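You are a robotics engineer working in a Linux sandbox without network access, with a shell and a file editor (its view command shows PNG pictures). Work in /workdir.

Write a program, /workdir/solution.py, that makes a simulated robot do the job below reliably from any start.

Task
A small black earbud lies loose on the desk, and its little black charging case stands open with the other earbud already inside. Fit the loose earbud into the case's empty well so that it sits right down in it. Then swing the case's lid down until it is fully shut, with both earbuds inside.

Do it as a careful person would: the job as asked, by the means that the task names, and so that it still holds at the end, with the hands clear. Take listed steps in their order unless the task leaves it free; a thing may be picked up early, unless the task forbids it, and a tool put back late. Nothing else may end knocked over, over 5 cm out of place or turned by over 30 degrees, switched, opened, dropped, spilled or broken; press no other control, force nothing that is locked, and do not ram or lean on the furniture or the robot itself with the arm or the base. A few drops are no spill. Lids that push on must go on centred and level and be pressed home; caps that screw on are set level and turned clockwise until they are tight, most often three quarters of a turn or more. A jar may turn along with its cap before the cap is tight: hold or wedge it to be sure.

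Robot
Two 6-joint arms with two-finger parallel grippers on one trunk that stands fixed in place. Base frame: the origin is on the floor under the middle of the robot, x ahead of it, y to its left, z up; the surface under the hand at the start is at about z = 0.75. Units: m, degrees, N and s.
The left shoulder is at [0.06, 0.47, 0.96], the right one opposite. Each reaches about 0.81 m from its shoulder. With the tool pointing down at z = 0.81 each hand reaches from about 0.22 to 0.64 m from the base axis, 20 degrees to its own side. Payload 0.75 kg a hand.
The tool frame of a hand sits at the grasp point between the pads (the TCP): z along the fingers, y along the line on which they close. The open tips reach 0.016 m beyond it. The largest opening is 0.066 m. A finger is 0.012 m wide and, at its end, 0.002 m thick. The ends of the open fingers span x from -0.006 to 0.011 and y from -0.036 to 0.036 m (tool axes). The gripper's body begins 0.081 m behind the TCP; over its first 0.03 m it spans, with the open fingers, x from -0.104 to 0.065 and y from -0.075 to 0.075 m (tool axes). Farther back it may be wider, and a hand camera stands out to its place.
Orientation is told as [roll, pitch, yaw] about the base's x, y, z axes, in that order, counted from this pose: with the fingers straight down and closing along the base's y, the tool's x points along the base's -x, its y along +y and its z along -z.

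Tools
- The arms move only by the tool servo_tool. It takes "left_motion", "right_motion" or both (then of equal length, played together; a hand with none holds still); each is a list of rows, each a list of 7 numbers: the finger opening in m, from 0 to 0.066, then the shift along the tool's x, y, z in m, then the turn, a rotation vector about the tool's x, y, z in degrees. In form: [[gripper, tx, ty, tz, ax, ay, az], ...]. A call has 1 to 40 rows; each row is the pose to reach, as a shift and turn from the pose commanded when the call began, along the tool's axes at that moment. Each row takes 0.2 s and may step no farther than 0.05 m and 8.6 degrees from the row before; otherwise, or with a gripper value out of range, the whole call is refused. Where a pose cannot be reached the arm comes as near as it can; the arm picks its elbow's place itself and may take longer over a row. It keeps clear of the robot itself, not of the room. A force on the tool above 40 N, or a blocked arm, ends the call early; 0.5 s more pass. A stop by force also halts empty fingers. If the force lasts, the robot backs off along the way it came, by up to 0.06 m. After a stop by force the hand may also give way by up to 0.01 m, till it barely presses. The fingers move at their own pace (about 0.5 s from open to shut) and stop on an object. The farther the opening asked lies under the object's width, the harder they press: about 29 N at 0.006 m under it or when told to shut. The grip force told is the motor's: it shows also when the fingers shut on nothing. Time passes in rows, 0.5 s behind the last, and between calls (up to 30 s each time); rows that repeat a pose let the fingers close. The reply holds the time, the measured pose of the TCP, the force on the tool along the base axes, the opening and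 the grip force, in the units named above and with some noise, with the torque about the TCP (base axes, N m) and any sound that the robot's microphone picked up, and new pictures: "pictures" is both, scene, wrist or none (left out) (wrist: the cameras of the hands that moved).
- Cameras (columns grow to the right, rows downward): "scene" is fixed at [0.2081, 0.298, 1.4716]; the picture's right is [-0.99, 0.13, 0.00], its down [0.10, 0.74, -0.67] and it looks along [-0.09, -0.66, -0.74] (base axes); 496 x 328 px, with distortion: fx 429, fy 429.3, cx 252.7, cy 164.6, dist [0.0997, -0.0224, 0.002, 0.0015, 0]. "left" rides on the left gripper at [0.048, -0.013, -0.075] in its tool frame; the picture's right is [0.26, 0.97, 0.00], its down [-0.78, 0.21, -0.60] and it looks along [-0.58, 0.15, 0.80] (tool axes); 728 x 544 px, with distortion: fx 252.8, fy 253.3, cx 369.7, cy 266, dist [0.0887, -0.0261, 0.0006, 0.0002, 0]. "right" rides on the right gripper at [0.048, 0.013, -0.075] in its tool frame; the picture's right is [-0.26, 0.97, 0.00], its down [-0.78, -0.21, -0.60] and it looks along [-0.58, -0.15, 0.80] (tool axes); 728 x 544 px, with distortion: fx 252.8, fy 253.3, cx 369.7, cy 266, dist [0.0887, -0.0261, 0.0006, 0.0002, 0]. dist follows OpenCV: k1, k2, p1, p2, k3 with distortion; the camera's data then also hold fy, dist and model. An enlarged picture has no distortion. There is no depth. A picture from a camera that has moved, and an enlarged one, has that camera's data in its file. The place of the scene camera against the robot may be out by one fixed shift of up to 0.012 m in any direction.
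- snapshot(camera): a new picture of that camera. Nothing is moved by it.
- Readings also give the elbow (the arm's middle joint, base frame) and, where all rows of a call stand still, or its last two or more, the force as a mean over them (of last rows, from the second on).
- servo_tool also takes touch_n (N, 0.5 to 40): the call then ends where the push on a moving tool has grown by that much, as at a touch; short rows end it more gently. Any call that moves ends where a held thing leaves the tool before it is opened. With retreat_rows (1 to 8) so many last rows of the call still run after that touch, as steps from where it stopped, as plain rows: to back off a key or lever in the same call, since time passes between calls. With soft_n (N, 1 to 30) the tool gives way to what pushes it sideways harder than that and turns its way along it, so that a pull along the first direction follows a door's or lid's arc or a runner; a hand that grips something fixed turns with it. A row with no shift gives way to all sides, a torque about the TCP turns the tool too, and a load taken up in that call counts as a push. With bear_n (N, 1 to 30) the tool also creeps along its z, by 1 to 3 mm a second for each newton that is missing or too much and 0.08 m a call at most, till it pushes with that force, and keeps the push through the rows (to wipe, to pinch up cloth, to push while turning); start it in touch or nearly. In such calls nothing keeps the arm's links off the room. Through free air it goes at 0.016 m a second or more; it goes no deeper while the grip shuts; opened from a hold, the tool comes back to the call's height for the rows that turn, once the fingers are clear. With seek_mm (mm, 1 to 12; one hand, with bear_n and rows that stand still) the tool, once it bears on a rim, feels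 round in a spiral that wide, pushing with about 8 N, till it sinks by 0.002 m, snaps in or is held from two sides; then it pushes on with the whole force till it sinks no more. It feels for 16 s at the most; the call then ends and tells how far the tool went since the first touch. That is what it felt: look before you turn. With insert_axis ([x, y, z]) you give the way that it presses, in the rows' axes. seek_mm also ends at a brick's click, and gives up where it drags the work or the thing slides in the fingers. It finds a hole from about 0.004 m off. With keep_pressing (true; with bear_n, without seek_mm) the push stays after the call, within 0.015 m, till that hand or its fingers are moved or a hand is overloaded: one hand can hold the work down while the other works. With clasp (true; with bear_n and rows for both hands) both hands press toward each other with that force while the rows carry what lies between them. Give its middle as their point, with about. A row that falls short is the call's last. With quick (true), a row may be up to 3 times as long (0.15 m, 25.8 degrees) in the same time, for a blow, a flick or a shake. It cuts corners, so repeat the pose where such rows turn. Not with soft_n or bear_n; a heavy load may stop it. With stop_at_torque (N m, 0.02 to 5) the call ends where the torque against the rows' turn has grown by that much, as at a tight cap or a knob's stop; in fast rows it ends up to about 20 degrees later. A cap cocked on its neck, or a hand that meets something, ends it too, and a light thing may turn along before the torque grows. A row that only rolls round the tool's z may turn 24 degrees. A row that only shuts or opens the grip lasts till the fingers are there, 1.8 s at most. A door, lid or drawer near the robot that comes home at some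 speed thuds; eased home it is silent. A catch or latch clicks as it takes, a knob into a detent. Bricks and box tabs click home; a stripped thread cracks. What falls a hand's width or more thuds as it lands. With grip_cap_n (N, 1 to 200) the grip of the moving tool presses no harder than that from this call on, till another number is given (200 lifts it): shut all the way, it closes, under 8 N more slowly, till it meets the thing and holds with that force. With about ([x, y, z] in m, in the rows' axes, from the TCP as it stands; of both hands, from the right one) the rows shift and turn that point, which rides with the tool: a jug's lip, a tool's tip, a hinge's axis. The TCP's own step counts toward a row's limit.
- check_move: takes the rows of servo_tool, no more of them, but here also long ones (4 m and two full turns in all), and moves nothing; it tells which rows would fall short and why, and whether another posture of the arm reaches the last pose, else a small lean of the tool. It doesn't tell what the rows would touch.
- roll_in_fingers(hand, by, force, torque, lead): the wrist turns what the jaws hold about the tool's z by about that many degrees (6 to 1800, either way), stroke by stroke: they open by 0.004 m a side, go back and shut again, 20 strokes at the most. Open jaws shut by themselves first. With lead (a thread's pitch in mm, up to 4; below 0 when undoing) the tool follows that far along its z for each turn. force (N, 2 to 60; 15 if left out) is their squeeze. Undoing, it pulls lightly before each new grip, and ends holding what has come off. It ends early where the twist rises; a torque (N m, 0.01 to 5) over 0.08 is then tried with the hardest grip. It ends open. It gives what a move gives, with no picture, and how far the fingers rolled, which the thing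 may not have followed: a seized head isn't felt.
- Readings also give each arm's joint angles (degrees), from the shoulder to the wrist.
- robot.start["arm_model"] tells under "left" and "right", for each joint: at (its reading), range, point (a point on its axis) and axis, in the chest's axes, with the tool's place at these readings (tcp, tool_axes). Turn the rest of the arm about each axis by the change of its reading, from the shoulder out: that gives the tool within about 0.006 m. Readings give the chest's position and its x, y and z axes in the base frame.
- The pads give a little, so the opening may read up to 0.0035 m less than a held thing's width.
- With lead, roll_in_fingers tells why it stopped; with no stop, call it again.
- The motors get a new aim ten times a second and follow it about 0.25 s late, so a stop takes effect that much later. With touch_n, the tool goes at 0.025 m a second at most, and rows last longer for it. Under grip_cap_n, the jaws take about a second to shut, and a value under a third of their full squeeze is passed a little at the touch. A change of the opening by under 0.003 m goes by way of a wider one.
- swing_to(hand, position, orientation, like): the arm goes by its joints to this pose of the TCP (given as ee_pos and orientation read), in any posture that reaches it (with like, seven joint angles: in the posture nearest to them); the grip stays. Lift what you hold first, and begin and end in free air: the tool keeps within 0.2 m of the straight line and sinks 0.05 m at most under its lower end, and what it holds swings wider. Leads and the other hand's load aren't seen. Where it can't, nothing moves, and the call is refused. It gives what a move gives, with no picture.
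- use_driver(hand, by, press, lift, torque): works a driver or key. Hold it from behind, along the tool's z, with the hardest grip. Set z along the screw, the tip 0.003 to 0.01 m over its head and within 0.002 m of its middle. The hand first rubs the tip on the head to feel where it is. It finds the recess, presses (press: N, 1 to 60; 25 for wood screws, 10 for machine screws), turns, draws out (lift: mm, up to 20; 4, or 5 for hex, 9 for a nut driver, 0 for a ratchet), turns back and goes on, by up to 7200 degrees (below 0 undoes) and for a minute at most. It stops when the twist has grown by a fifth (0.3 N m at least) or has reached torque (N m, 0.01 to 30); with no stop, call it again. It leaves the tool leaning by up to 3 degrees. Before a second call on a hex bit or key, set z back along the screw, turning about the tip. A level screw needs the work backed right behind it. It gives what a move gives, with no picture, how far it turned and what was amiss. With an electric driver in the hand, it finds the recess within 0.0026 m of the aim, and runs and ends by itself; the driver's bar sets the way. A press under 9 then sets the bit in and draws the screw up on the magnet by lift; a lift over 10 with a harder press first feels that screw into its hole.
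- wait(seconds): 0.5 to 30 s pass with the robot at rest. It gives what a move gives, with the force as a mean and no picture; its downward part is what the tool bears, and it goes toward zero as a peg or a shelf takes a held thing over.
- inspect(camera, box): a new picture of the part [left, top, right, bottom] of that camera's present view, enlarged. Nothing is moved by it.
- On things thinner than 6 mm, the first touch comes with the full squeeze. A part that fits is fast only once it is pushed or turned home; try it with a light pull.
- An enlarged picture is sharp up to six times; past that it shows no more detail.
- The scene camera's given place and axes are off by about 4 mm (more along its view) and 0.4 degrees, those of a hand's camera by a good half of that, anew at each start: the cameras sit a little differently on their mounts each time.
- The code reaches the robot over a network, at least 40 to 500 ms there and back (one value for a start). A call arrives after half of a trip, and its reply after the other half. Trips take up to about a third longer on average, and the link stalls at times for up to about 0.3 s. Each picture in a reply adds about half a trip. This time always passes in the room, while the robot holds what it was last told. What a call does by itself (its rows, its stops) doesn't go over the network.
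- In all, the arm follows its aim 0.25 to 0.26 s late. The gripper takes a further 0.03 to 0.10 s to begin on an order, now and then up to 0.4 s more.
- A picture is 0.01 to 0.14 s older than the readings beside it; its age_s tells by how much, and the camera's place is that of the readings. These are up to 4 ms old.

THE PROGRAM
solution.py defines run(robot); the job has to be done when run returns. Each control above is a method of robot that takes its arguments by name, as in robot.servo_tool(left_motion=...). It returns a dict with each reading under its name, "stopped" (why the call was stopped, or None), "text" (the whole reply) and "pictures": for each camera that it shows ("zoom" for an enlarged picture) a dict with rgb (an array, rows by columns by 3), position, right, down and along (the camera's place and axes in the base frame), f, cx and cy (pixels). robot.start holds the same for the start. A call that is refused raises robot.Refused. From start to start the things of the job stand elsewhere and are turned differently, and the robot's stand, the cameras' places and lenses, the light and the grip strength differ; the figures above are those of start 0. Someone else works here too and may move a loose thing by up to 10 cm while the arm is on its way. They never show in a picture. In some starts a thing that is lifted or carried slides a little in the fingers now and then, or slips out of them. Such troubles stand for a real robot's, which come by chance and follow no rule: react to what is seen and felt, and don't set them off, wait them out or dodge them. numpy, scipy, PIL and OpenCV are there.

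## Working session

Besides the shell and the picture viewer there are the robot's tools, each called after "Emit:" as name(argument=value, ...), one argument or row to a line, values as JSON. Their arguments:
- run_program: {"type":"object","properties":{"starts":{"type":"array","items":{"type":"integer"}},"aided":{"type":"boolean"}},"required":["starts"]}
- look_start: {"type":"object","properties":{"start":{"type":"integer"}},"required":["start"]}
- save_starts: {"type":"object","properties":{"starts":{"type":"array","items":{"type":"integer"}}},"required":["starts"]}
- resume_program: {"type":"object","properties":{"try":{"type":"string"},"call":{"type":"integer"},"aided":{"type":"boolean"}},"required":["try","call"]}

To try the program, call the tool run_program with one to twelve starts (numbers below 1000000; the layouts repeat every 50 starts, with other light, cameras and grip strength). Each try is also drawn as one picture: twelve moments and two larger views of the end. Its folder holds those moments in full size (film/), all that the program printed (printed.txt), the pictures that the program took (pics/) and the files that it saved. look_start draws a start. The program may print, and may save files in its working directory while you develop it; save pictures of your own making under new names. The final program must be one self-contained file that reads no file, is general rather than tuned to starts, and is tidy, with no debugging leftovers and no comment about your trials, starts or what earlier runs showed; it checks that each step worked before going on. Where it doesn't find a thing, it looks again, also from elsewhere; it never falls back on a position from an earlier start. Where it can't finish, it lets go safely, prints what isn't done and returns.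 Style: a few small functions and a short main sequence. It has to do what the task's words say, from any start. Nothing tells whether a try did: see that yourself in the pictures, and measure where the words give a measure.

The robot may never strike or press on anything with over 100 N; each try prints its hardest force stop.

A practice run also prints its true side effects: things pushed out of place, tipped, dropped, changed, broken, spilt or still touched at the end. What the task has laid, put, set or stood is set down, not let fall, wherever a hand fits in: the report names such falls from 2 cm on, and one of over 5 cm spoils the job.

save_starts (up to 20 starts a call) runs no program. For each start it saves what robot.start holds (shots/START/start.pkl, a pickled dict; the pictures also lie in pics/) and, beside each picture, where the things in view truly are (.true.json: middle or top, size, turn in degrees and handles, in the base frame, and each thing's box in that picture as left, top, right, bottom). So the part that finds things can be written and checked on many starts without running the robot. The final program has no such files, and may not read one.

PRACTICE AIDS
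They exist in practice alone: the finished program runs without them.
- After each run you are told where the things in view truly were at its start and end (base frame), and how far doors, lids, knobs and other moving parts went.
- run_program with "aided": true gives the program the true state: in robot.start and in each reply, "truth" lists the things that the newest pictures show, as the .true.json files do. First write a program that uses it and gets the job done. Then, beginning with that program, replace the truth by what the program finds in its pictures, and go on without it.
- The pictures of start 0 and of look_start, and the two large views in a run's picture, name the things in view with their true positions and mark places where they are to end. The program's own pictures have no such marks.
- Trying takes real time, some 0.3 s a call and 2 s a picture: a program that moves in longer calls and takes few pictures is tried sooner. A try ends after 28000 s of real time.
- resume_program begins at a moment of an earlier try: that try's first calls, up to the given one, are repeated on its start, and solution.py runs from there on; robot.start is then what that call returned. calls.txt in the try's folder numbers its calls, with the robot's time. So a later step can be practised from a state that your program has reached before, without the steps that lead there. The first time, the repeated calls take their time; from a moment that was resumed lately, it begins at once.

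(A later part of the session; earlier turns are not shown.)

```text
truly, at the start (base frame, m): left earbud middle [0.228, 0.011, 0.759], turned -146.0 degrees; left earbud well top [0.28, -0.135, 0.754], turned -88.0 degrees; earbud case lid middle [0.309, -0.15, 0.784], turned to 105.0 degrees (shut 0.0, open 105.0); keyboard right alt key middle [0.389, -0.01, 0.759], slid to -0.0 (shut 0.0, open 0.002); keyboard space key middle [0.393, 0.064, 0.759], slid to -0.0 (shut 0.0, open 0.002); keyboard comma key middle [0.409, 0.016, 0.759], slid to -0.0 (shut 0.0, open 0.002); keyboard m key middle [0.41, 0.035, 0.759], slid to -0.0 (shut 0.0, open 0.002); keyboard dot key middle [0.408, -0.002, 0.759], slid to -0.0 (shut 0.0, open 0.002); keyboard n key middle [0.411, 0.053, 0.759], slid to -0.0 (shut 0.0, open 0.002); keyboard slash key middle [0.407, -0.021, 0.759], slid to -0.0 (shut 0.0, open 0.002); keyboard menu key middle [0.387, -0.038, 0.759], slid to -0.0 (shut 0.0, open 0.002); keyboard b key middle [0.412, 0.072, 0.759], slid to -0.0 (shut 0.0, open 0.002); keyboard k key middle [0.428, 0.025, 0.759], slid to -0.0 (shut 0.0, open 0.002); keyboard l key middle [0.427, 0.006, 0.759], slid to -0.0 (shut 0.0, open 0.002); keyboard j key middle [0.429, 0.043, 0.759], slid to -0.0 (shut 0.0, open 0.002); keyboard semicolon key middle [0.426, -0.012, 0.759], slid to -0.0 (shut 0.0, open 0.002)
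truly, at the end (base frame, m): left earbud middle [0.276, -0.133, 0.763], turned -90.0 degrees; left earbud well top [0.277, -0.132, 0.754], turned -88.0 degrees; earbud case lid middle [0.277, -0.147, 0.777], turned to -0.0 degrees (shut 0.0, open 105.0); cord sleeve middle [0.316, 0.349, 0.758], turned -87.0 degrees; keyboard control key middle [0.4, 0.184, 0.759], slid to -0.0 (shut 0.0, open 0.002); right earbud middle [0.277, -0.161, 0.763], turned -90.0 degrees; keyboard function key middle [0.398, 0.158, 0.759], slid to -0.0 (shut 0.0, open 0.002); keyboard shift key middle [0.418, 0.176, 0.759], slid to -0.0 (shut 0.0, open 0.002); keyboard alt key middle [0.397, 0.135, 0.759], slid to -0.0 (shut 0.0, open 0.002); earbud case middle [0.277, -0.147, 0.759], turned -90.0 degrees; headphone lead middle [0.403, 0.353, 0.758]; keyboard caps lock key middle [0.437, 0.179, 0.759], slid to -0.0 (shut 0.0, open 0.002); keyboard z key middle [0.416, 0.146, 0.759], slid to -0.0 (shut 0.0, open 0.002); keyboard a key middle [0.435, 0.154, 0.759], slid to -0.0 (shut 0.0, open 0.002); keyboard keypad enter key middle [0.387, -0.209, 0.759], slid to -0.0 (shut 0.0, open 0.002); keyboard x key middle [0.415, 0.127, 0.759], slid to -0.0 (shut 0.0, open 0.002)
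truly, parts that move: earbud case lid turns from 0 (shut) to 105 (open) degrees: 105 at the start, -0 to 105 on the way, -0 at the end; keyboard right alt key slides from 0 (shut) to 2 (open) mm: -0 at the start, -0 to -0 on the way, -0 at the end; keyboard space key slides from 0 (shut) to 2 (open) mm: -0 at the start, -0 to -0 on the way, -0 at the end; keyboard comma key slides from 0 (shut) to 2 (open) mm: -0 at the start, -0 to -0 on the way, -0 at the end; keyboard m key slides from 0 (shut) to 2 (open) mm: -0 at the start, -0 to -0 on the way, -0 at the end; keyboard dot key slides from 0 (shut) to 2 (open) mm: -0 at the start, -0 to -0 on the way, -0 at the end; keyboard n key slides from 0 (shut) to 2 (open) mm: -0 at the start, -0 to -0 on the way, -0 at the end; keyboard slash key slides from 0 (shut) to 2 (open) mm: -0 at the start, -0 to -0 on the way, -0 at the end

start 3021: the program ran to its end; ended at 135 s after 66 calls; force stops 0; side effects: none; picture: runs/039_start3021/film.png
truly, at the start (base frame, m): left earbud middle [0.26, -0.026, 0.759], turned -61.0 degrees; left earbud well top [0.23, -0.185, 0.754], turned -88.0 degrees; earbud case lid middle [0.259, -0.2, 0.784], turned to 105.0 degrees (shut 0.0, open 105.0); keyboard right alt key middle [0.339, -0.06, 0.759], slid to -0.0 (shut 0.0, open 0.002); keyboard comma key middle [0.359, -0.034, 0.759], slid to -0.0 (shut 0.0, open 0.002); keyboard dot key middle [0.358, -0.052, 0.759], slid to -0.0 (shut 0.0, open 0.002); keyboard menu key middle [0.337, -0.088, 0.759], slid to -0.0 (shut 0.0, open 0.002); keyboard m key middle [0.36, -0.015, 0.759], slid to -0.0 (shut 0.0, open 0.002); keyboard space key middle [0.343, 0.014, 0.759], slid to -0.0 (shut 0.0,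 open 0.002); keyboard slash key middle [0.357, -0.071, 0.759], slid to -0.0 (shut 0.0, open 0.002); keyboard n key middle [0.361, 0.003, 0.759], slid to -0.0 (shut 0.0, open 0.002); keyboard l key middle [0.377, -0.044, 0.759], slid to -0.0 (shut 0.0, open 0.002); keyboard k key middle [0.378, -0.025, 0.759], slid to -0.0 (shut 0.0, open 0.002); keyboard semicolon key middle [0.376, -0.062, 0.759], slid to -0.0 (shut 0.0, open 0.002); keyboard b key middle [0.362, 0.022, 0.759], slid to -0.0 (shut 0.0, open 0.002); keyboard right control key middle [0.336, -0.116, 0.759], slid to -0.0 (shut 0.0, open 0.002)
truly, at the end (base frame, m): left earbud middle [0.224, -0.184, 0.763], turned -90.0 degrees; left earbud well top [0.225, -0.183, 0.754], turned -88.0 degrees; earbud case lid middle [0.225, -0.198, 0.777], turned to -0.0 degrees (shut 0.0, open 105.0); cord sleeve middle [0.266, 0.299, 0.758], turned -87.0 degrees; headphone lead middle [0.353, 0.303, 0.758]; left monitor power button middle [0.443, -0.316, 1.101], slid to -0.0 (shut 0.0, open 0.002); earbud case middle [0.225, -0.198, 0.759], turned -90.0 degrees; keyboard keypad dot key middle [0.329, -0.24, 0.759], slid to -0.0 (shut 0.0, open 0.002); keyboard keypad enter key middle [0.337, -0.259, 0.759], slid to -0.0 (shut 0.0, open 0.002); keyboard control key middle [0.35, 0.134, 0.759], slid to -0.0 (shut 0.0, open 0.002); keyboard keypad three key middle [0.347, -0.241, 0.759], slid to -0.0 (shut 0.0, open 0.002); keyboard keypad zero key middle [0.33, -0.213, 0.759], slid to -0.0 (shut 0.0, open 0.002); keyboard keypad two key middle [0.348, -0.223, 0.759], slid to -0.0 (shut 0.0, open 0.002); keyboard shift key middle [0.368, 0.126, 0.759], slid to -0.0 (shut 0.0, open 0.002); keyboard keypad six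 key middle [0.366, -0.242, 0.759], slid to -0.0 (shut 0.0, open 0.002); keyboard caps lock key middle [0.387, 0.129, 0.759], slid to -0.0 (shut 0.0, open 0.002)
truly, parts that move: earbud case lid turns from 0 (shut) to 105 (open) degrees: 105 at the start, -0 to 105 on the way, -0 at the end; keyboard right alt key slides from 0 (shut) to 2 (open) mm: -0 at the start, -0 to -0 on the way, -0 at the end; keyboard comma key slides from 0 (shut) to 2 (open) mm: -0 at the start, -0 to -0 on the way, -0 at the end; keyboard dot key slides from 0 (shut) to 2 (open) mm: -0 at the start, -0 to -0 on the way, -0 at the end; keyboard menu key slides from 0 (shut) to 2 (open) mm: -0 at the start, -0 to -0 on the way, -0 at the end; keyboard m key slides from 0 (shut) to 2 (open) mm: -0 at the start, -0 to -0 on the way, -0 at the end; keyboard space key slides from 0 (shut) to 2 (open) mm: -0 at the start, -0 to -0 on the way, -0 at the end; keyboard slash key slides from 0 (shut) to 2 (open) mm: -0 at the start, -0 to -0 on the way, -0 at the end

start 3023: the program ran to its end; ended at 239 s after 119 calls; force stops 0; side effects: none; picture: runs/039_start3023/film.png
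truly, at the start (base frame, m): left earbud middle [0.223, -0.109, 0.759], turned -112.0 degrees; left earbud well top [0.28, -0.135, 0.754], turned -88.0 degrees; earbud case lid middle [0.309, -0.15, 0.784], turned to 105.0 degrees (shut 0.0, open 105.0); keyboard menu key middle [0.387, -0.038, 0.759], slid to -0.0 (shut 0.0, open 0.002); keyboard right control key middle [0.386, -0.066, 0.759], slid to -0.0 (shut 0.0, open 0.002); keyboard right alt key middle [0.389, -0.01, 0.759], slid to -0.0 (shut 0.0, open 0.002); keyboard left arrow key middle [0.384, -0.093, 0.759], slid to -0.0 (shut 0.0, open 0.002); earbud case middle [0.28, -0.15, 0.759], turned -90.0 degrees; keyboard right shift key middle [0.405, -0.055, 0.759], slid to -0.0 (shut 0.0, open 0.002); keyboard down arrow key middle [0.383, -0.112, 0.759], slid to -0.0 (shut 0.0, open 0.002); right earbud middle [0.28, -0.165, 0.763], turned -90.0 degrees; keyboard slash key middle [0.407, -0.021, 0.759], slid to -0.0 (shut 0.0, open 0.002); keyboard dot key middle [0.408, -0.002, 0.759], slid to -0.0 (shut 0.0, open 0.002); keyboard right arrow key middle [0.382, -0.13, 0.759], slid to -0.0 (shut 0.0, open 0.002); keyboard comma key middle [0.409, 0.016, 0.759], slid to -0.0 (shut 0.0, open 0.002); keyboard up arrow key middle [0.402, -0.113, 0.759], slid to -0.0 (shut 0.0, open 0.002)
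truly, at the end (base frame, m): left earbud middle [0.276, -0.136, 0.763], turned -90.0 degrees; left earbud well top [0.276, -0.134, 0.754], turned -88.0 degrees; earbud case lid middle [0.276, -0.149, 0.777], turned to -0.0 degrees (shut 0.0, open 105.0); cord sleeve middle [0.316, 0.349, 0.758], turned -87.0 degrees; keyboard control key middle [0.4, 0.184, 0.759], slid to -0.0 (shut 0.0, open 0.002); right earbud middle [0.277, -0.164, 0.763], turned -90.0 degrees; keyboard function key middle [0.398, 0.158, 0.759], slid to -0.0 (shut 0.0, open 0.002); keyboard shift key middle [0.418, 0.176, 0.759], slid to -0.0 (shut 0.0, open 0.002); earbud case middle [0.276, -0.149, 0.759], turned -90.0 degrees; headphone lead middle [0.403, 0.353, 0.758]; keyboard alt key middle [0.397, 0.135, 0.759], slid to -0.0 (shut 0.0, open 0.002); keyboard caps lock key middle [0.437, 0.179, 0.759], slid to -0.0 (shut 0.0, open 0.002); keyboard z key middle [0.416, 0.146, 0.759], slid to -0.0 (shut 0.0, open 0.002); keyboard a key middle [0.435, 0.154, 0.759], slid to -0.0 (shut 0.0, open 0.002); keyboard x key middle [0.415, 0.127, 0.759], slid to -0.0 (shut 0.0, open 0.002); keyboard keypad enter key middle [0.387, -0.209, 0.759], slid to -0.0 (shut 0.0, open 0.002)
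truly, parts that move: earbud case lid turns from 0 (shut) to 105 (open) degrees: 105 at the start, -0 to 105 on the way, -0 at the end; keyboard menu key slides from 0 (shut) to 2 (open) mm: -0 at the start, -0 to -0 on the way, -0 at the end; keyboard right control key slides from 0 (shut) to 2 (open) mm: -0 at the start, -0 to -0 on the way, -0 at the end; keyboard right alt key slides from 0 (shut) to 2 (open) mm: -0 at the start, -0 to -0 on the way, -0 at the end; keyboard left arrow key slides from 0 (shut) to 2 (open) mm: -0 at the start, -0 to -0 on the way, -0 at the end; keyboard right shift key slides from 0 (shut) to 2 (open) mm: -0 at the start, -0 to -0 on the way, -0 at the end; keyboard down arrow key slides from 0 (shut) to 2 (open) mm: -0 at the start, -0 to -0 on the way, -0 at the end; keyboard slash key slides from 0 (shut) to 2 (open) mm: -0 at the start, -0 to -0 on the way, -0 at the end
Trouble: the earbud is not to be seen as and where it should be

start 3028: the program ran to its end; ended at 146 s after 63 calls; force stops 0; side effects: none; picture: runs/039_start3028/film.png
truly, at the start (base frame, m): left earbud middle [0.22, 0.05, 0.759], turned -80.0 degrees; left earbud well top [0.28, -0.135, 0.754], turned -88.0 degrees; earbud case lid middle [0.309, -0.15, 0.784], turned to 105.0 degrees (shut 0.0, open 105.0); keyboard keypad enter key middle [0.387, -0.209, 0.759], slid to -0.0 (shut 0.0, open 0.002); keyboard keypad dot key middle [0.379, -0.19, 0.759], slid to -0.0 (shut 0.0, open 0.002); right earbud middle [0.28, -0.165, 0.763], turned -90.0 degrees; keyboard keypad three key middle [0.397, -0.191, 0.759], slid to -0.0 (shut 0.0, open 0.002); keyboard keypad plus key middle [0.424, -0.211, 0.759], slid to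 -0.0 (shut 0.0, open 0.002); keyboard keypad six key middle [0.416, -0.192, 0.759], slid to -0.0 (shut 0.0, open 0.002); keyboard keypad zero key middle [0.38, -0.163, 0.759], slid to -0.0 (shut 0.0, open 0.002); keyboard keypad two key middle [0.398, -0.173, 0.759], slid to -0.0 (shut 0.0, open 0.002); earbud case middle [0.28, -0.15, 0.759], turned -90.0 degrees; upper mouse button middle [0.474, -0.408, 0.813], slid to -0.0 (shut 0.0, open 0.001); keyboard keypad nine key middle [0.434, -0.193, 0.759], slid to -0.0 (shut 0.0, open 0.002); keyboard keypad five key middle [0.417, -0.174, 0.759], slid to -0.0 (shut 0.0, open 0.002); upright mouse middle [0.448, -0.395, 0.792], turned -102.0 degrees
truly, at the end (base frame, m): left earbud middle [0.279, -0.132, 0.763], turned -89.0 degrees; left earbud well top [0.279, -0.131, 0.754], turned -87.0 degrees; earbud case lid middle [0.279, -0.146, 0.777], turned to -0.0 degrees (shut 0.0, open 105.0); cord sleeve middle [0.316, 0.349, 0.758], turned -87.0 degrees; keyboard control key middle [0.4, 0.184, 0.759], slid to -0.0 (shut 0.0, open 0.002); right earbud middle [0.279, -0.162, 0.763], turned -89.0 degrees; keyboard function key middle [0.398, 0.158, 0.759], slid to -0.0 (shut 0.0, open 0.002); keyboard shift key middle [0.418, 0.176, 0.759], slid to -0.0 (shut 0.0, open 0.002); keyboard alt key middle [0.397, 0.135, 0.759], slid to -0.0 (shut 0.0, open 0.002); headphone lead middle [0.403, 0.353, 0.758]; keyboard caps lock key middle [0.437, 0.179, 0.759], slid to -0.0 (shut 0.0, open 0.002); keyboard z key middle [0.416, 0.146, 0.759], slid to -0.0 (shut 0.0, open 0.002); earbud case middle [0.279, -0.146, 0.759], turned -89.0 degrees; keyboard a key middle [0.435, 0.154, 0.759], slid to -0.0 (shut 0.0, open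 0.002); keyboard x key middle [0.415, 0.127, 0.759], slid to -0.0 (shut 0.0, open 0.002); keyboard tab key middle [0.455, 0.181, 0.759], slid to -0.0 (shut 0.0, open 0.002)
truly, parts that move: earbud case lid turns from 0 (shut) to 105 (open) degrees: 105 at the start, -0 to 105 on the way, -0 at the end; keyboard keypad enter key slides from 0 (shut) to 2 (open) mm: -0 at the start, -0 to -0 on the way, -0 at the end; keyboard keypad dot key slides from 0 (shut) to 2 (open) mm: -0 at the start, -0 to -0 on the way, -0 at the end; keyboard keypad three key slides from 0 (shut) to 2 (open) mm: -0 at the start, -0 to -0 on the way, -0 at the end; keyboard keypad plus key slides from 0 (shut) to 2 (open) mm: -0 at the start, -0 to -0 on the way, -0 at the end; keyboard keypad six key slides from 0 (shut) to 2 (open) mm: -0 at the start, -0 to -0 on the way, -0 at the end; keyboard keypad zero key slides from 0 (shut) to 2 (open) mm: -0 at the start, -0 to -0 on the way, -0 at the end; keyboard keypad two key slides from 0 (shut) to 2 (open) mm: -0 at the start, -0 to -0 on the way, -0 at the end

start 3036: the program ran to its end; ended at 131 s after 69 calls; force stops 0; side effects: none; picture: runs/039_start3036/film.png
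truly, at the start (base frame, m): left earbud middle [0.22, -0.098, 0.759], turned -106.0 degrees; left earbud well top [0.28, -0.135, 0.754], turned -88.0 degrees; earbud case lid middle [0.309, -0.15, 0.784], turned to 105.0 degrees (shut 0.0, open 105.0); left monitor power button middle [0.493, -0.266, 1.101], slid to -0.0 (shut 0.0, open 0.002); keyboard right alt key middle [0.389, -0.01, 0.759], slid to -0.0 (shut 0.0, open 0.002); keyboard menu key middle [0.387, -0.038, 0.759], slid to -0.0 (shut 0.0, open 0.002); keyboard right control key middle [0.386, -0.066, 0.759], slid to -0.0 (shut 0.0, open 0.002); keyboard slash key middle [0.407, -0.021, 0.759], slid to -0.0 (shut 0.0, open 0.002); keyboard dot key middle [0.408, -0.002, 0.759], slid to -0.0 (shut 0.0, open 0.002); keyboard comma key middle [0.409, 0.016, 0.759], slid to -0.0 (shut 0.0, open 0.002); keyboard right shift key middle [0.405, -0.055, 0.759], slid to -0.0 (shut 0.0, open 0.002); keyboard space key middle [0.393, 0.064, 0.759], slid to -0.0 (shut 0.0, open 0.002); keyboard m key middle [0.41, 0.035, 0.759], slid to -0.0 (shut 0.0, open 0.002); keyboard left arrow key middle [0.384, -0.093, 0.759], slid to -0.0 (shut 0.0, open 0.002); keyboard n key middle [0.411, 0.053, 0.759], slid to -0.0 (shut 0.0, open 0.002); keyboard semicolon key middle [0.426, -0.012, 0.759], slid to -0.0 (shut 0.0, open 0.002)
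truly, at the end (base frame, m): left earbud middle [0.274, -0.132, 0.763], turned -88.0 degrees; left earbud well top [0.275, -0.13, 0.754], turned -86.0 degrees; earbud case lid middle [0.275, -0.145, 0.777], turned to -0.0 degrees (shut 0.0, open 105.0); cord sleeve middle [0.316, 0.349, 0.758], turned -87.0 degrees; right earbud middle [0.275, -0.161, 0.763], turned -89.0 degrees; keyboard function key middle [0.398, 0.158, 0.759], slid to -0.0 (shut 0.0, open 0.002); keyboard shift key middle [0.418, 0.176, 0.759], slid to -0.0 (shut 0.0, open 0.002); headphone lead middle [0.403, 0.353, 0.758]; keyboard alt key middle [0.397, 0.135, 0.759], slid to -0.0 (shut 0.0, open 0.002); keyboard caps lock key middle [0.437, 0.179, 0.759], slid to -0.0 (shut 0.0, open 0.002); earbud case middle [0.275, -0.145, 0.759], turned -88.0 degrees; keyboard z key middle [0.416, 0.146, 0.759], slid to -0.0 (shut 0.0, open 0.002); keyboard a key middle [0.435, 0.154, 0.759], slid to -0.0 (shut 0.0, open 0.002); keyboard tab key middle [0.455, 0.181, 0.759], slid to -0.0 (shut 0.0, open 0.002); keyboard x key middle [0.415, 0.127, 0.759], slid to -0.0 (shut 0.0, open 0.002); keyboard s key middle [0.434, 0.135, 0.759], slid to -0.0 (shut 0.0, open 0.002)
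truly, parts that move: earbud case lid turns from 0 (shut) to 105 (open) degrees: 105 at the start, -0 to 105 on the way, -0 at the end; left monitor power button slides from 0 (shut) to 2 (open) mm: -0 at the start, -0 to -0 on the way, -0 at the end; keyboard right alt key slides from 0 (shut) to 2 (open) mm: -0 at the start, -0 to -0 on the way, -0 at the end; keyboard menu key slides from 0 (shut) to 2 (open) mm: -0 at the start, -0 to -0 on the way, -0 at the end; keyboard right control key slides from 0 (shut) to 2 (open) mm: -0 at the start, -0 to -0 on the way, -0 at the end; keyboard slash key slides from 0 (shut) to 2 (open) mm: -0 at the start, -0 to -0 on the way, -0 at the end; keyboard dot key slides from 0 (shut) to 2 (open) mm: -0 at the start, -0 to -0 on the way, -0 at the end; keyboard comma key slides from 0 (shut) to 2 (open) mm: -0 at the start, -0 to -0 on the way, -0 at the end

start 3039: the program ran to its end; ended at 138 s after 68 calls; force stops 0; side effects: none; picture: runs/039_start3039/film.png
truly, at the start (base frame, m): left earbud middle [0.282, -0.012, 0.759], turned 35.0 degrees; left earbud well top [0.28, -0.135, 0.754], turned -88.0 degrees; earbud case lid middle [0.309, -0.15, 0.784], turned to 105.0 degrees (shut 0.0, open 105.0); keyboard menu key middle [0.387, -0.038, 0.759], slid to -0.0 (shut 0.0, open 0.002); keyboard right alt key middle [0.389, -0.01, 0.759], slid to -0.0 (shut 0.0, open 0.002); keyboard right control key middle [0.386, -0.066, 0.759], slid to -0.0 (shut 0.0, open 0.002); keyboard left arrow key middle [0.384, -0.093, 0.759], slid to -0.0 (shut 0.0, open 0.002); keyboard slash key middle [0.407, -0.021, 0.759], slid to -0.0 (shut 0.0, open 0.002); keyboard right shift key middle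 [0.405, -0.055, 0.759], slid to -0.0 (shut 0.0, open 0.002); keyboard dot key middle [0.408, -0.002, 0.759], slid to -0.0 (shut 0.0, open 0.002); earbud case middle [0.28, -0.15, 0.759], turned -90.0 degrees; keyboard comma key middle [0.409, 0.016, 0.759], slid to -0.0 (shut 0.0, open 0.002); keyboard down arrow key middle [0.383, -0.112, 0.759], slid to -0.0 (shut 0.0, open 0.002); right earbud middle [0.28, -0.165, 0.763], turned -90.0 degrees; keyboard m key middle [0.41, 0.035, 0.759], slid to -0.0 (shut 0.0, open 0.002); keyboard space key middle [0.393, 0.064, 0.759], slid to -0.0 (shut 0.0, open 0.002)
truly, at the end (base frame, m): left earbud middle [0.278, -0.135, 0.763], turned -89.0 degrees; left earbud well top [0.278, -0.134, 0.754], turned -86.0 degrees; earbud case lid middle [0.279, -0.149, 0.777], turned to -0.0 degrees (shut 0.0, open 105.0); cord sleeve middle [0.316, 0.349, 0.758], turned -87.0 degrees; right earbud middle [0.279, -0.164, 0.763], turned -90.0 degrees; earbud case middle [0.279, -0.149, 0.759], turned -88.0 degrees; keyboard caps lock key middle [0.437, 0.179, 0.759], slid to -0.0 (shut 0.0, open 0.002); headphone lead middle [0.403, 0.353, 0.758]; keyboard x key middle [0.415, 0.127, 0.759], slid to -0.0 (shut 0.0, open 0.002); keyboard keypad enter key middle [0.387, -0.209, 0.759], slid to -0.0 (shut 0.0, open 0.002); keyboard keypad dot key middle [0.379, -0.19, 0.759], slid to -0.0 (shut 0.0, open 0.002); keyboard s key middle [0.434, 0.135, 0.759], slid to -0.0 (shut 0.0, open 0.002); keyboard c key middle [0.414, 0.109, 0.759], slid to -0.0 (shut 0.0, open 0.002); keyboard d key middle [0.433, 0.117, 0.759], slid to -0.0 (shut 0.0, open 0.002); keyboard keypad three key middle [0.397, -0.191, 0.759], slid to -0.0 (shut 0.0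, open 0.002); keyboard w key middle [0.453, 0.139, 0.759], slid to -0.0 (shut 0.0, open 0.002)
truly, parts that move: earbud case lid turns from 0 (shut) to 105 (open) degrees: 105 at the start, -0 to 105 on the way, -0 at the end; keyboard menu key slides from 0 (shut) to 2 (open) mm: -0 at the start, -0 to -0 on the way, -0 at the end; keyboard right alt key slides from 0 (shut) to 2 (open) mm: -0 at the start, -0 to -0 on the way, -0 at the end; keyboard right control key slides from 0 (shut) to 2 (open) mm: -0 at the start, -0 to -0 on the way, -0 at the end; keyboard left arrow key slides from 0 (shut) to 2 (open) mm: -0 at the start, -0 to -0 on the way, -0 at the end; keyboard slash key slides from 0 (shut) to 2 (open) mm: -0 at the start, -0 to -0 on the way, -0 at the end; keyboard right shift key slides from 0 (shut) to 2 (open) mm: -0 at the start, -0 to -0 on the way, -0 at the end; keyboard dot key slides from 0 (shut) to 2 (open) mm: -0 at the start, -0 to -0 on the way, -0 at the end

start 3043: the program ran to its end; ended at 154 s after 79 calls; force stops 0; side effects: none; picture: runs/039_start3043/film.png
truly, at the start (base frame, m): left earbud middle [0.233, -0.119, 0.759], turned 26.0 degrees; left earbud well top [0.28, -0.185, 0.754], turned -88.0 degrees; earbud case lid middle [0.309, -0.2, 0.784], turned to 105.0 degrees (shut 0.0, open 105.0); keyboard space key middle [0.393, 0.014, 0.759], slid to -0.0 (shut 0.0, open 0.002); keyboard n key middle [0.411, 0.003, 0.759], slid to -0.0 (shut 0.0, open 0.002); keyboard m key middle [0.41, -0.015, 0.759], slid to -0.0 (shut 0.0, open 0.002); keyboard b key middle [0.412, 0.022, 0.759], slid to -0.0 (shut 0.0, open 0.002); keyboard comma key middle [0.409, -0.034, 0.759],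 slid to -0.0 (shut 0.0, open 0.002); keyboard v key middle [0.413, 0.04, 0.759], slid to -0.0 (shut 0.0, open 0.002); keyboard right alt key middle [0.389, -0.06, 0.759], slid to -0.0 (shut 0.0, open 0.002); keyboard j key middle [0.429, -0.007, 0.759], slid to -0.0 (shut 0.0, open 0.002); keyboard h key middle [0.43, 0.012, 0.759], slid to -0.0 (shut 0.0, open 0.002); keyboard dot key middle [0.408, -0.052, 0.759], slid to -0.0 (shut 0.0, open 0.002); keyboard k key middle [0.428, -0.025, 0.759], slid to -0.0 (shut 0.0, open 0.002); keyboard g key middle [0.431, 0.03, 0.759], slid to -0.0 (shut 0.0, open 0.002); keyboard c key middle [0.414, 0.059, 0.759], slid to -0.0 (shut 0.0, open 0.002)
truly, at the end (base frame, m): left earbud well top [0.274, -0.184, 0.754], turned -86.0 degrees; earbud case lid middle [0.275, -0.199, 0.777], turned to -0.0 degrees (shut 0.0, open 105.0); cord sleeve middle [0.316, 0.299, 0.758], turned -87.0 degrees; earbud case middle [0.275, -0.199, 0.759], turned -88.0 degrees; headphone lead middle [0.403, 0.303, 0.758]; keyboard keypad dot key middle [0.379, -0.24, 0.759], slid to -0.0 (shut 0.0, open 0.002); keyboard control key middle [0.4, 0.134, 0.759], slid to -0.0 (shut 0.0, open 0.002); keyboard keypad enter key middle [0.387, -0.259, 0.759], slid to -0.0 (shut 0.0, open 0.002); keyboard keypad zero key middle [0.38, -0.213, 0.759], slid to -0.0 (shut 0.0, open 0.002); keyboard keypad three key middle [0.397, -0.241, 0.759], slid to -0.0 (shut 0.0, open 0.002); keyboard shift key middle [0.418, 0.126, 0.759], slid to -0.0 (shut 0.0, open 0.002); keyboard function key middle [0.398, 0.108, 0.759], slid to -0.0 (shut 0.0, open 0.002); left monitor power button middle [0.493, -0.316, 1.101], slid to -0.0 (shut 0.0, open 0.002); keyboard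 keypad two key middle [0.398, -0.223, 0.759], slid to -0.0 (shut 0.0, open 0.002); keyboard caps lock key middle [0.437, 0.129, 0.759], slid to -0.0 (shut 0.0, open 0.002); keyboard right arrow key middle [0.382, -0.18, 0.759], slid to -0.0 (shut 0.0, open 0.002)
truly, parts that move: earbud case lid turns from 0 (shut) to 105 (open) degrees: 105 at the start, -0 to 105 on the way, -0 at the end; keyboard space key slides from 0 (shut) to 2 (open) mm: -0 at the start, -0 to -0 on the way, -0 at the end; keyboard n key slides from 0 (shut) to 2 (open) mm: -0 at the start, -0 to -0 on the way, -0 at the end; keyboard m key slides from 0 (shut) to 2 (open) mm: -0 at the start, -0 to -0 on the way, -0 at the end; keyboard b key slides from 0 (shut) to 2 (open) mm: -0 at the start, -0 to -0 on the way, -0 at the end; keyboard comma key slides from 0 (shut) to 2 (open) mm: -0 at the start, -0 to -0 on the way, -0 at the end; keyboard v key slides from 0 (shut) to 2 (open) mm: -0 at the start, -0 to -0 on the way, -0 at the end; keyboard right alt key slides from 0 (shut) to 2 (open) mm: -0 at the start, -0 to -0 on the way, -0 at the end

start 3044: the program ran to its end; ended at 151 s after 65 calls; force stops 0; side effects: none; picture: runs/039_start3044/film.png
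truly, at the start (base frame, m): left earbud middle [0.234, -0.018, 0.759], turned 20.0 degrees; left earbud well top [0.28, -0.185, 0.754], turned -88.0 degrees; earbud case lid middle [0.309, -0.2, 0.784], turned to 105.0 degrees (shut 0.0, open 105.0); keyboard right alt key middle [0.389, -0.06, 0.759], slid to -0.0 (shut 0.0, open 0.002); keyboard menu key middle [0.387, -0.088, 0.759], slid to -0.0 (shut 0.0, open 0.002); keyboard right control key middle [0.386, -0.116, 0.759], slid to -0.0 (shut 0.0, open 0.002); keyboard dot key middle [0.408, -0.052, 0.759], slid to -0.0 (shut 0.0, open 0.002); keyboard slash key middle [0.407, -0.071, 0.759], slid to -0.0 (shut 0.0, open 0.002); keyboard comma key middle [0.409, -0.034, 0.759], slid to -0.0 (shut 0.0, open 0.002); keyboard space key middle [0.393, 0.014, 0.759], slid to -0.0 (shut 0.0, open 0.002); keyboard right shift key middle [0.405, -0.105, 0.759], slid to -0.0 (shut 0.0, open 0.002); keyboard m key middle [0.41, -0.015, 0.759], slid to -0.0 (shut 0.0, open 0.002); keyboard left arrow key middle [0.384, -0.143, 0.759], slid to -0.0 (shut 0.0, open 0.002); keyboard n key middle [0.411, 0.003, 0.759], slid to -0.0 (shut 0.0, open 0.002); keyboard semicolon key middle [0.426, -0.062, 0.759], slid to -0.0 (shut 0.0, open 0.002); keyboard l key middle [0.427, -0.044, 0.759], slid to -0.0 (shut 0.0, open 0.002)
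truly, at the end (base frame, m): left earbud middle [0.276, -0.184, 0.763], turned -88.0 degrees; left earbud well top [0.276, -0.183, 0.754], turned -85.0 degrees; earbud case lid middle [0.277, -0.198, 0.777], turned to -0.0 degrees (shut 0.0, open 105.0); cord sleeve middle [0.316, 0.299, 0.758], turned -87.0 degrees; right earbud middle [0.277, -0.213, 0.763], turned -88.0 degrees; earbud case middle [0.277, -0.198, 0.759], turned -87.0 degrees; headphone lead middle [0.403, 0.303, 0.758]; keyboard keypad dot key middle [0.379, -0.24, 0.759], slid to -0.0 (shut 0.0, open 0.002); keyboard control key middle [0.4, 0.134, 0.759], slid to -0.0 (shut 0.0, open 0.002); keyboard keypad enter key middle [0.387, -0.259, 0.759], slid to -0.0 (shut 0.0, open 0.002); keyboard keypad zero key middle [0.38, -0.213, 0.759], slid to -0.0 (shut 0.0, open 0.002); keyboard keypad three key middle [0.397, -0.241, 0.759], slid to -0.0 (shut 0.0, open 0.002); keyboard shift key middle [0.418, 0.126, 0.759], slid to -0.0 (shut 0.0, open 0.002); keyboard function key middle [0.398, 0.108, 0.759], slid to -0.0 (shut 0.0, open 0.002); left monitor power button middle [0.493, -0.316, 1.101], slid to -0.0 (shut 0.0, open 0.002); keyboard keypad two key middle [0.398, -0.223, 0.759], slid to -0.0 (shut 0.0, open 0.002)
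truly, parts that move: earbud case lid turns from 0 (shut) to 105 (open) degrees: 105 at the start, -0 to 105 on the way, -0 at the end; keyboard right alt key slides from 0 (shut) to 2 (open) mm: -0 at the start, -0 to -0 on the way, -0 at the end; keyboard menu key slides from 0 (shut) to 2 (open) mm: -0 at the start, -0 to -0 on the way, -0 at the end; keyboard right control key slides from 0 (shut) to 2 (open) mm: -0 at the start, -0 to -0 on the way, -0 at the end; keyboard dot key slides from 0 (shut) to 2 (open) mm: -0 at the start, -0 to -0 on the way, -0 at the end; keyboard slash key slides from 0 (shut) to 2 (open) mm: -0 at the start, -0 to -0 on the way, -0 at the end; keyboard comma key slides from 0 (shut) to 2 (open) mm: -0 at the start, -0 to -0 on the way, -0 at the end; keyboard space key slides from 0 (shut) to 2 (open) mm: -0 at the start, -0 to -0 on the way, -0 at the end

start 3048: the program ran to its end; ended at 303 s after 131 calls; force stops 0; side effects: none; picture: runs/039_start3048/film.png
truly, at the start (base frame, m): left earbud middle [0.304, -0.037, 0.759], turned 12.0 degrees; left earbud well top [0.28, -0.135, 0.754], turned -88.0 degrees; earbud case lid middle [0.309, -0.15, 0.784], turned to 105.0 degrees (shut 0.0, open 105.0); keyboard keypad enter key middle [0.387, -0.209, 0.759], slid to -0.0 (shut 0.0, open 0.002); keyboard keypad dot key middle [0.379, -0.19, 0.759], slid to -0.0 (shut 0.0, open 0.002); right earbud middle [0.28, -0.165, 0.763], turned -90.0 degrees; keyboard keypad three key middle [0.397, -0.191, 0.759], slid to -0.0 (shut 0.0, open 0.002); keyboard keypad plus key middle [0.424, -0.211, 0.759], slid to -0.0 (shut 0.0, open 0.002); keyboard keypad zero key middle [0.38, -0.163, 0.759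], slid to -0.0 (shut 0.0, open 0.002); keyboard keypad six key middle [0.416, -0.193, 0.759], slid to -0.0 (shut 0.0, open 0.002); earbud case middle [0.28, -0.15, 0.759], turned -90.0 degrees; keyboard keypad two key middle [0.398, -0.173, 0.759], slid to -0.0 (shut 0.0, open 0.002); upper mouse button middle [0.474, -0.408, 0.813], slid to -0.0 (shut 0.0, open 0.001); keyboard keypad five key middle [0.417, -0.174, 0.759], slid to -0.0 (shut 0.0, open 0.002); keyboard right alt key middle [0.389, -0.01, 0.759], slid to -0.0 (shut 0.0, open 0.002); keyboard keypad nine key middle [0.434, -0.194, 0.759], slid to -0.0 (shut 0.0, open 0.002)
truly, at the end (base frame, m): left earbud middle [0.275, -0.134, 0.763], turned -90.0 degrees; left earbud well top [0.275, -0.134, 0.754], turned -88.0 degrees; earbud case lid middle [0.275, -0.149, 0.777], turned to -0.0 degrees (shut 0.0, open 105.0); cord sleeve middle [0.316, 0.349, 0.758], turned -87.0 degrees; right earbud middle [0.274, -0.163, 0.763], turned -91.0 degrees; earbud case middle [0.275, -0.149, 0.759], turned -90.0 degrees; keyboard alt key middle [0.397, 0.135, 0.759], slid to -0.0 (shut 0.0, open 0.002); keyboard z key middle [0.416, 0.146, 0.759], slid to -0.0 (shut 0.0, open 0.002); headphone lead middle [0.403, 0.353, 0.758]; keyboard a key middle [0.435, 0.154, 0.759], slid to -0.0 (shut 0.0, open 0.002); keyboard x key middle [0.415, 0.127, 0.759], slid to -0.0 (shut 0.0, open 0.002); keyboard keypad enter key middle [0.387, -0.209, 0.759], slid to -0.0 (shut 0.0, open 0.002); keyboard s key middle [0.434, 0.135, 0.759], slid to -0.0 (shut 0.0, open 0.002); keyboard keypad dot key middle [0.379, -0.19, 0.759], slid to -0.0 (shut 0.0, open 0.002); keyboard q key middle [0.454, 0.157, 0.759], slid to -0.0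 (shut 0.0, open 0.002); keyboard c key middle [0.414, 0.109, 0.759], slid to -0.0 (shut 0.0, open 0.002)
truly, parts that move: earbud case lid turns from 0 (shut) to 105 (open) degrees: 105 at the start, -0 to 105 on the way, -0 at the end; keyboard keypad enter key slides from 0 (shut) to 2 (open) mm: -0 at the start, -0 to -0 on the way, -0 at the end; keyboard keypad dot key slides from 0 (shut) to 2 (open) mm: -0 at the start, -0 to -0 on the way, -0 at the end; keyboard keypad three key slides from 0 (shut) to 2 (open) mm: -0 at the start, -0 to -0 on the way, -0 at the end; keyboard keypad plus key slides from 0 (shut) to 2 (open) mm: -0 at the start, -0 to -0 on the way, -0 at the end; keyboard keypad zero key slides from 0 (shut) to 2 (open) mm: -0 at the start, -0 to -0 on the way, -0 at the end; keyboard keypad six key slides from 0 (shut) to 2 (open) mm: -0 at the start, -0 to -0 on the way, -0 at the end; keyboard keypad two key slides from 0 (shut) to 2 (open) mm: -0 at the start, -0 to -0 on the way, -0 at the end
Trouble: the earbud is not to be seen as and where it should be
```

```bash
cd /workdir && python3 - <<'E'
from PIL import Image, ImageDraw
import glob
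def sheet(f, cols, w, out):
    h = w * 3 // 4
    m = Image.new('RGB', (cols * w, -(-len(f) // cols) * h))
    for i, x in enumerate(f):
        im = Image.open(x).convert('RGB').resize((w, h)); ImageDraw.Draw(im).text((2, 2), x.split('/')[1][-4:] + ' ' + x.split('/')[-1][:3], fill=(0, 255, 0))
        m.paste(im, (i % cols * w, i // cols * h))
    m.save(out)
z = lambda s: sorted(glob.glob(f'runs/039_start{s}/pics/*zoom*.png'))
sheet(z(3043)[-3:], 3, 440, '/tmp/a.png')
sheet(z(3012)[7:27], 10, 180, '/tmp/b.png')
sheet(z(3023)[7:47], 10, 180, '/tmp/c.png')
sheet(z(3048)[7:47], 10, 180, '/tmp/d.png')
E
grep -l -i -E "thud|slip|leaves|left the" runs/039_*/printed.txt runs/039_*/calls.txt
```

```text
(no output)
```

View /tmp/a.png

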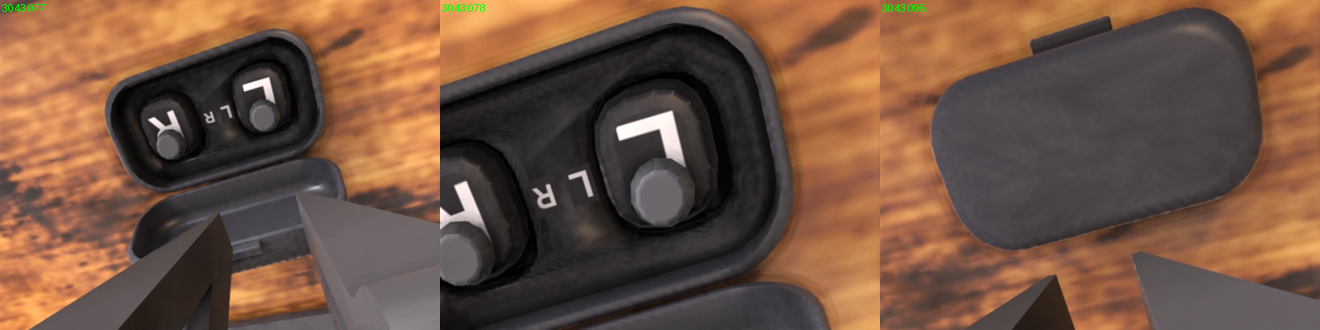

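View /tmp/b.png

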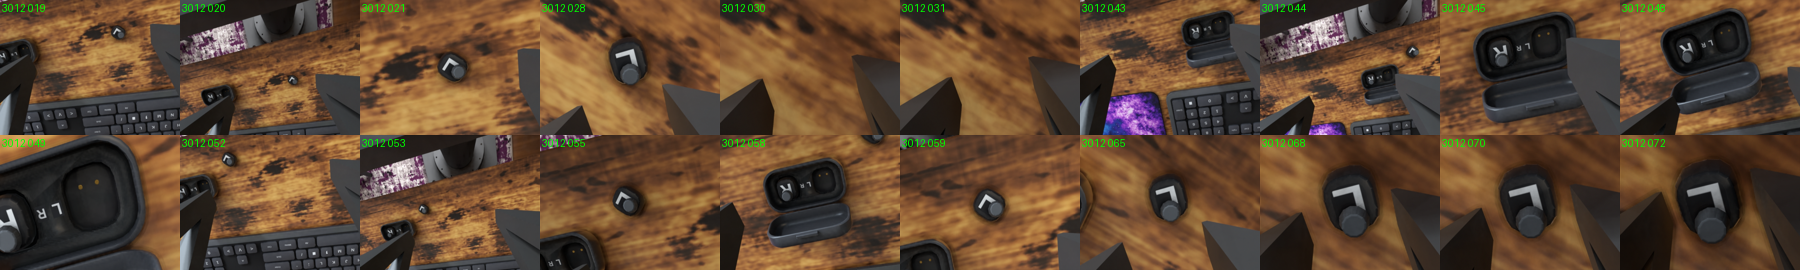

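View /tmp/c.png

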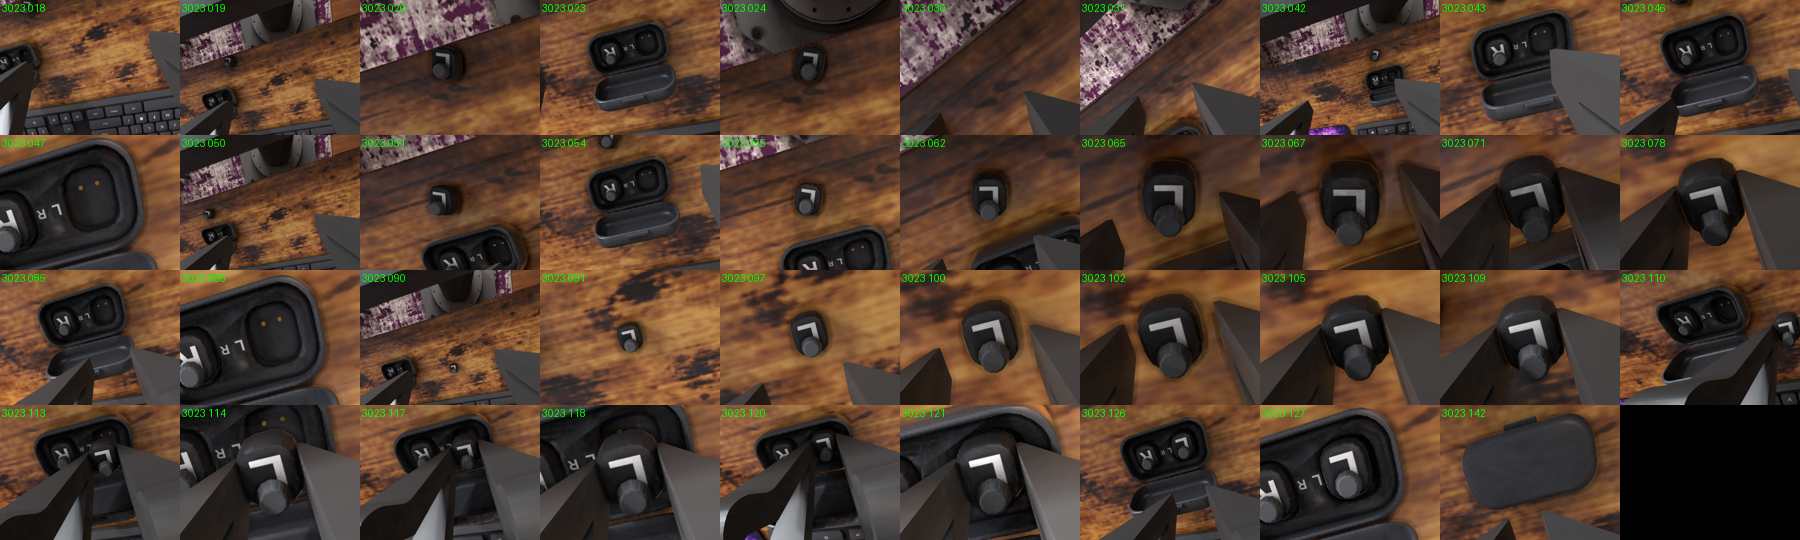

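View /tmp/d.png

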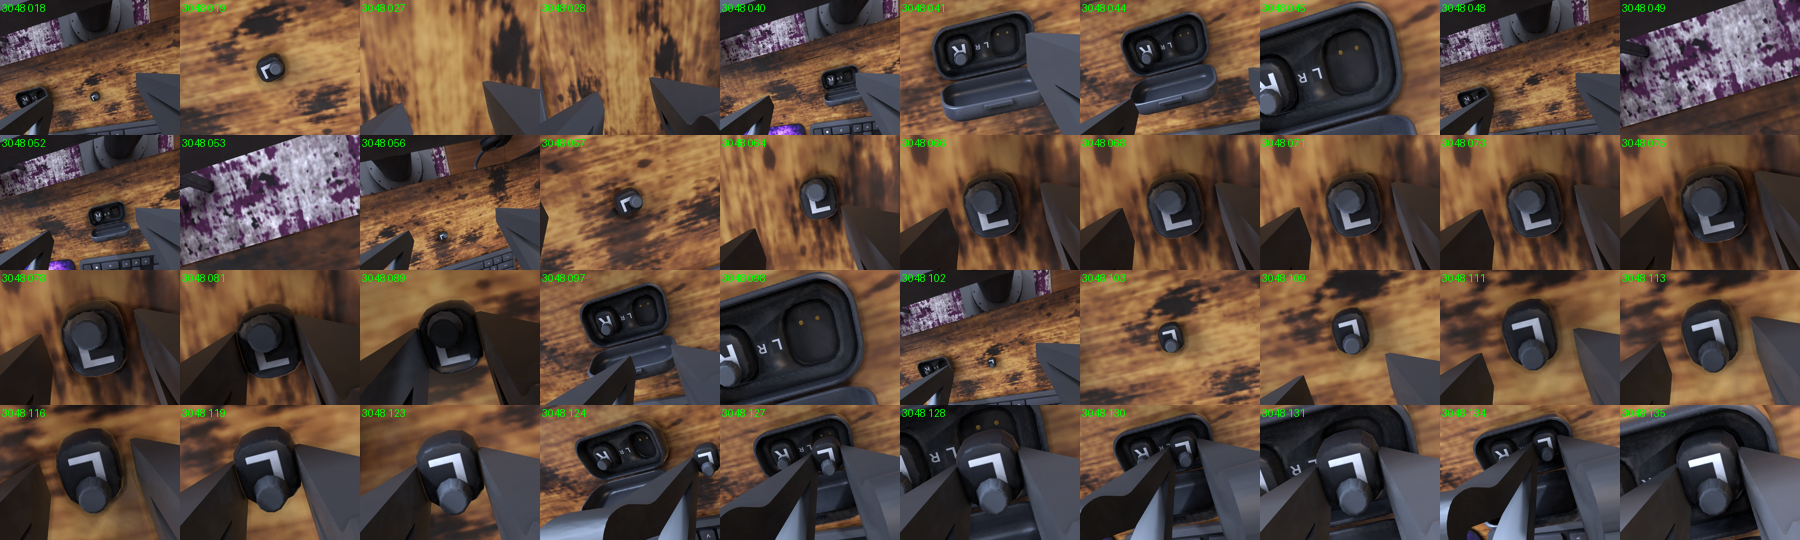

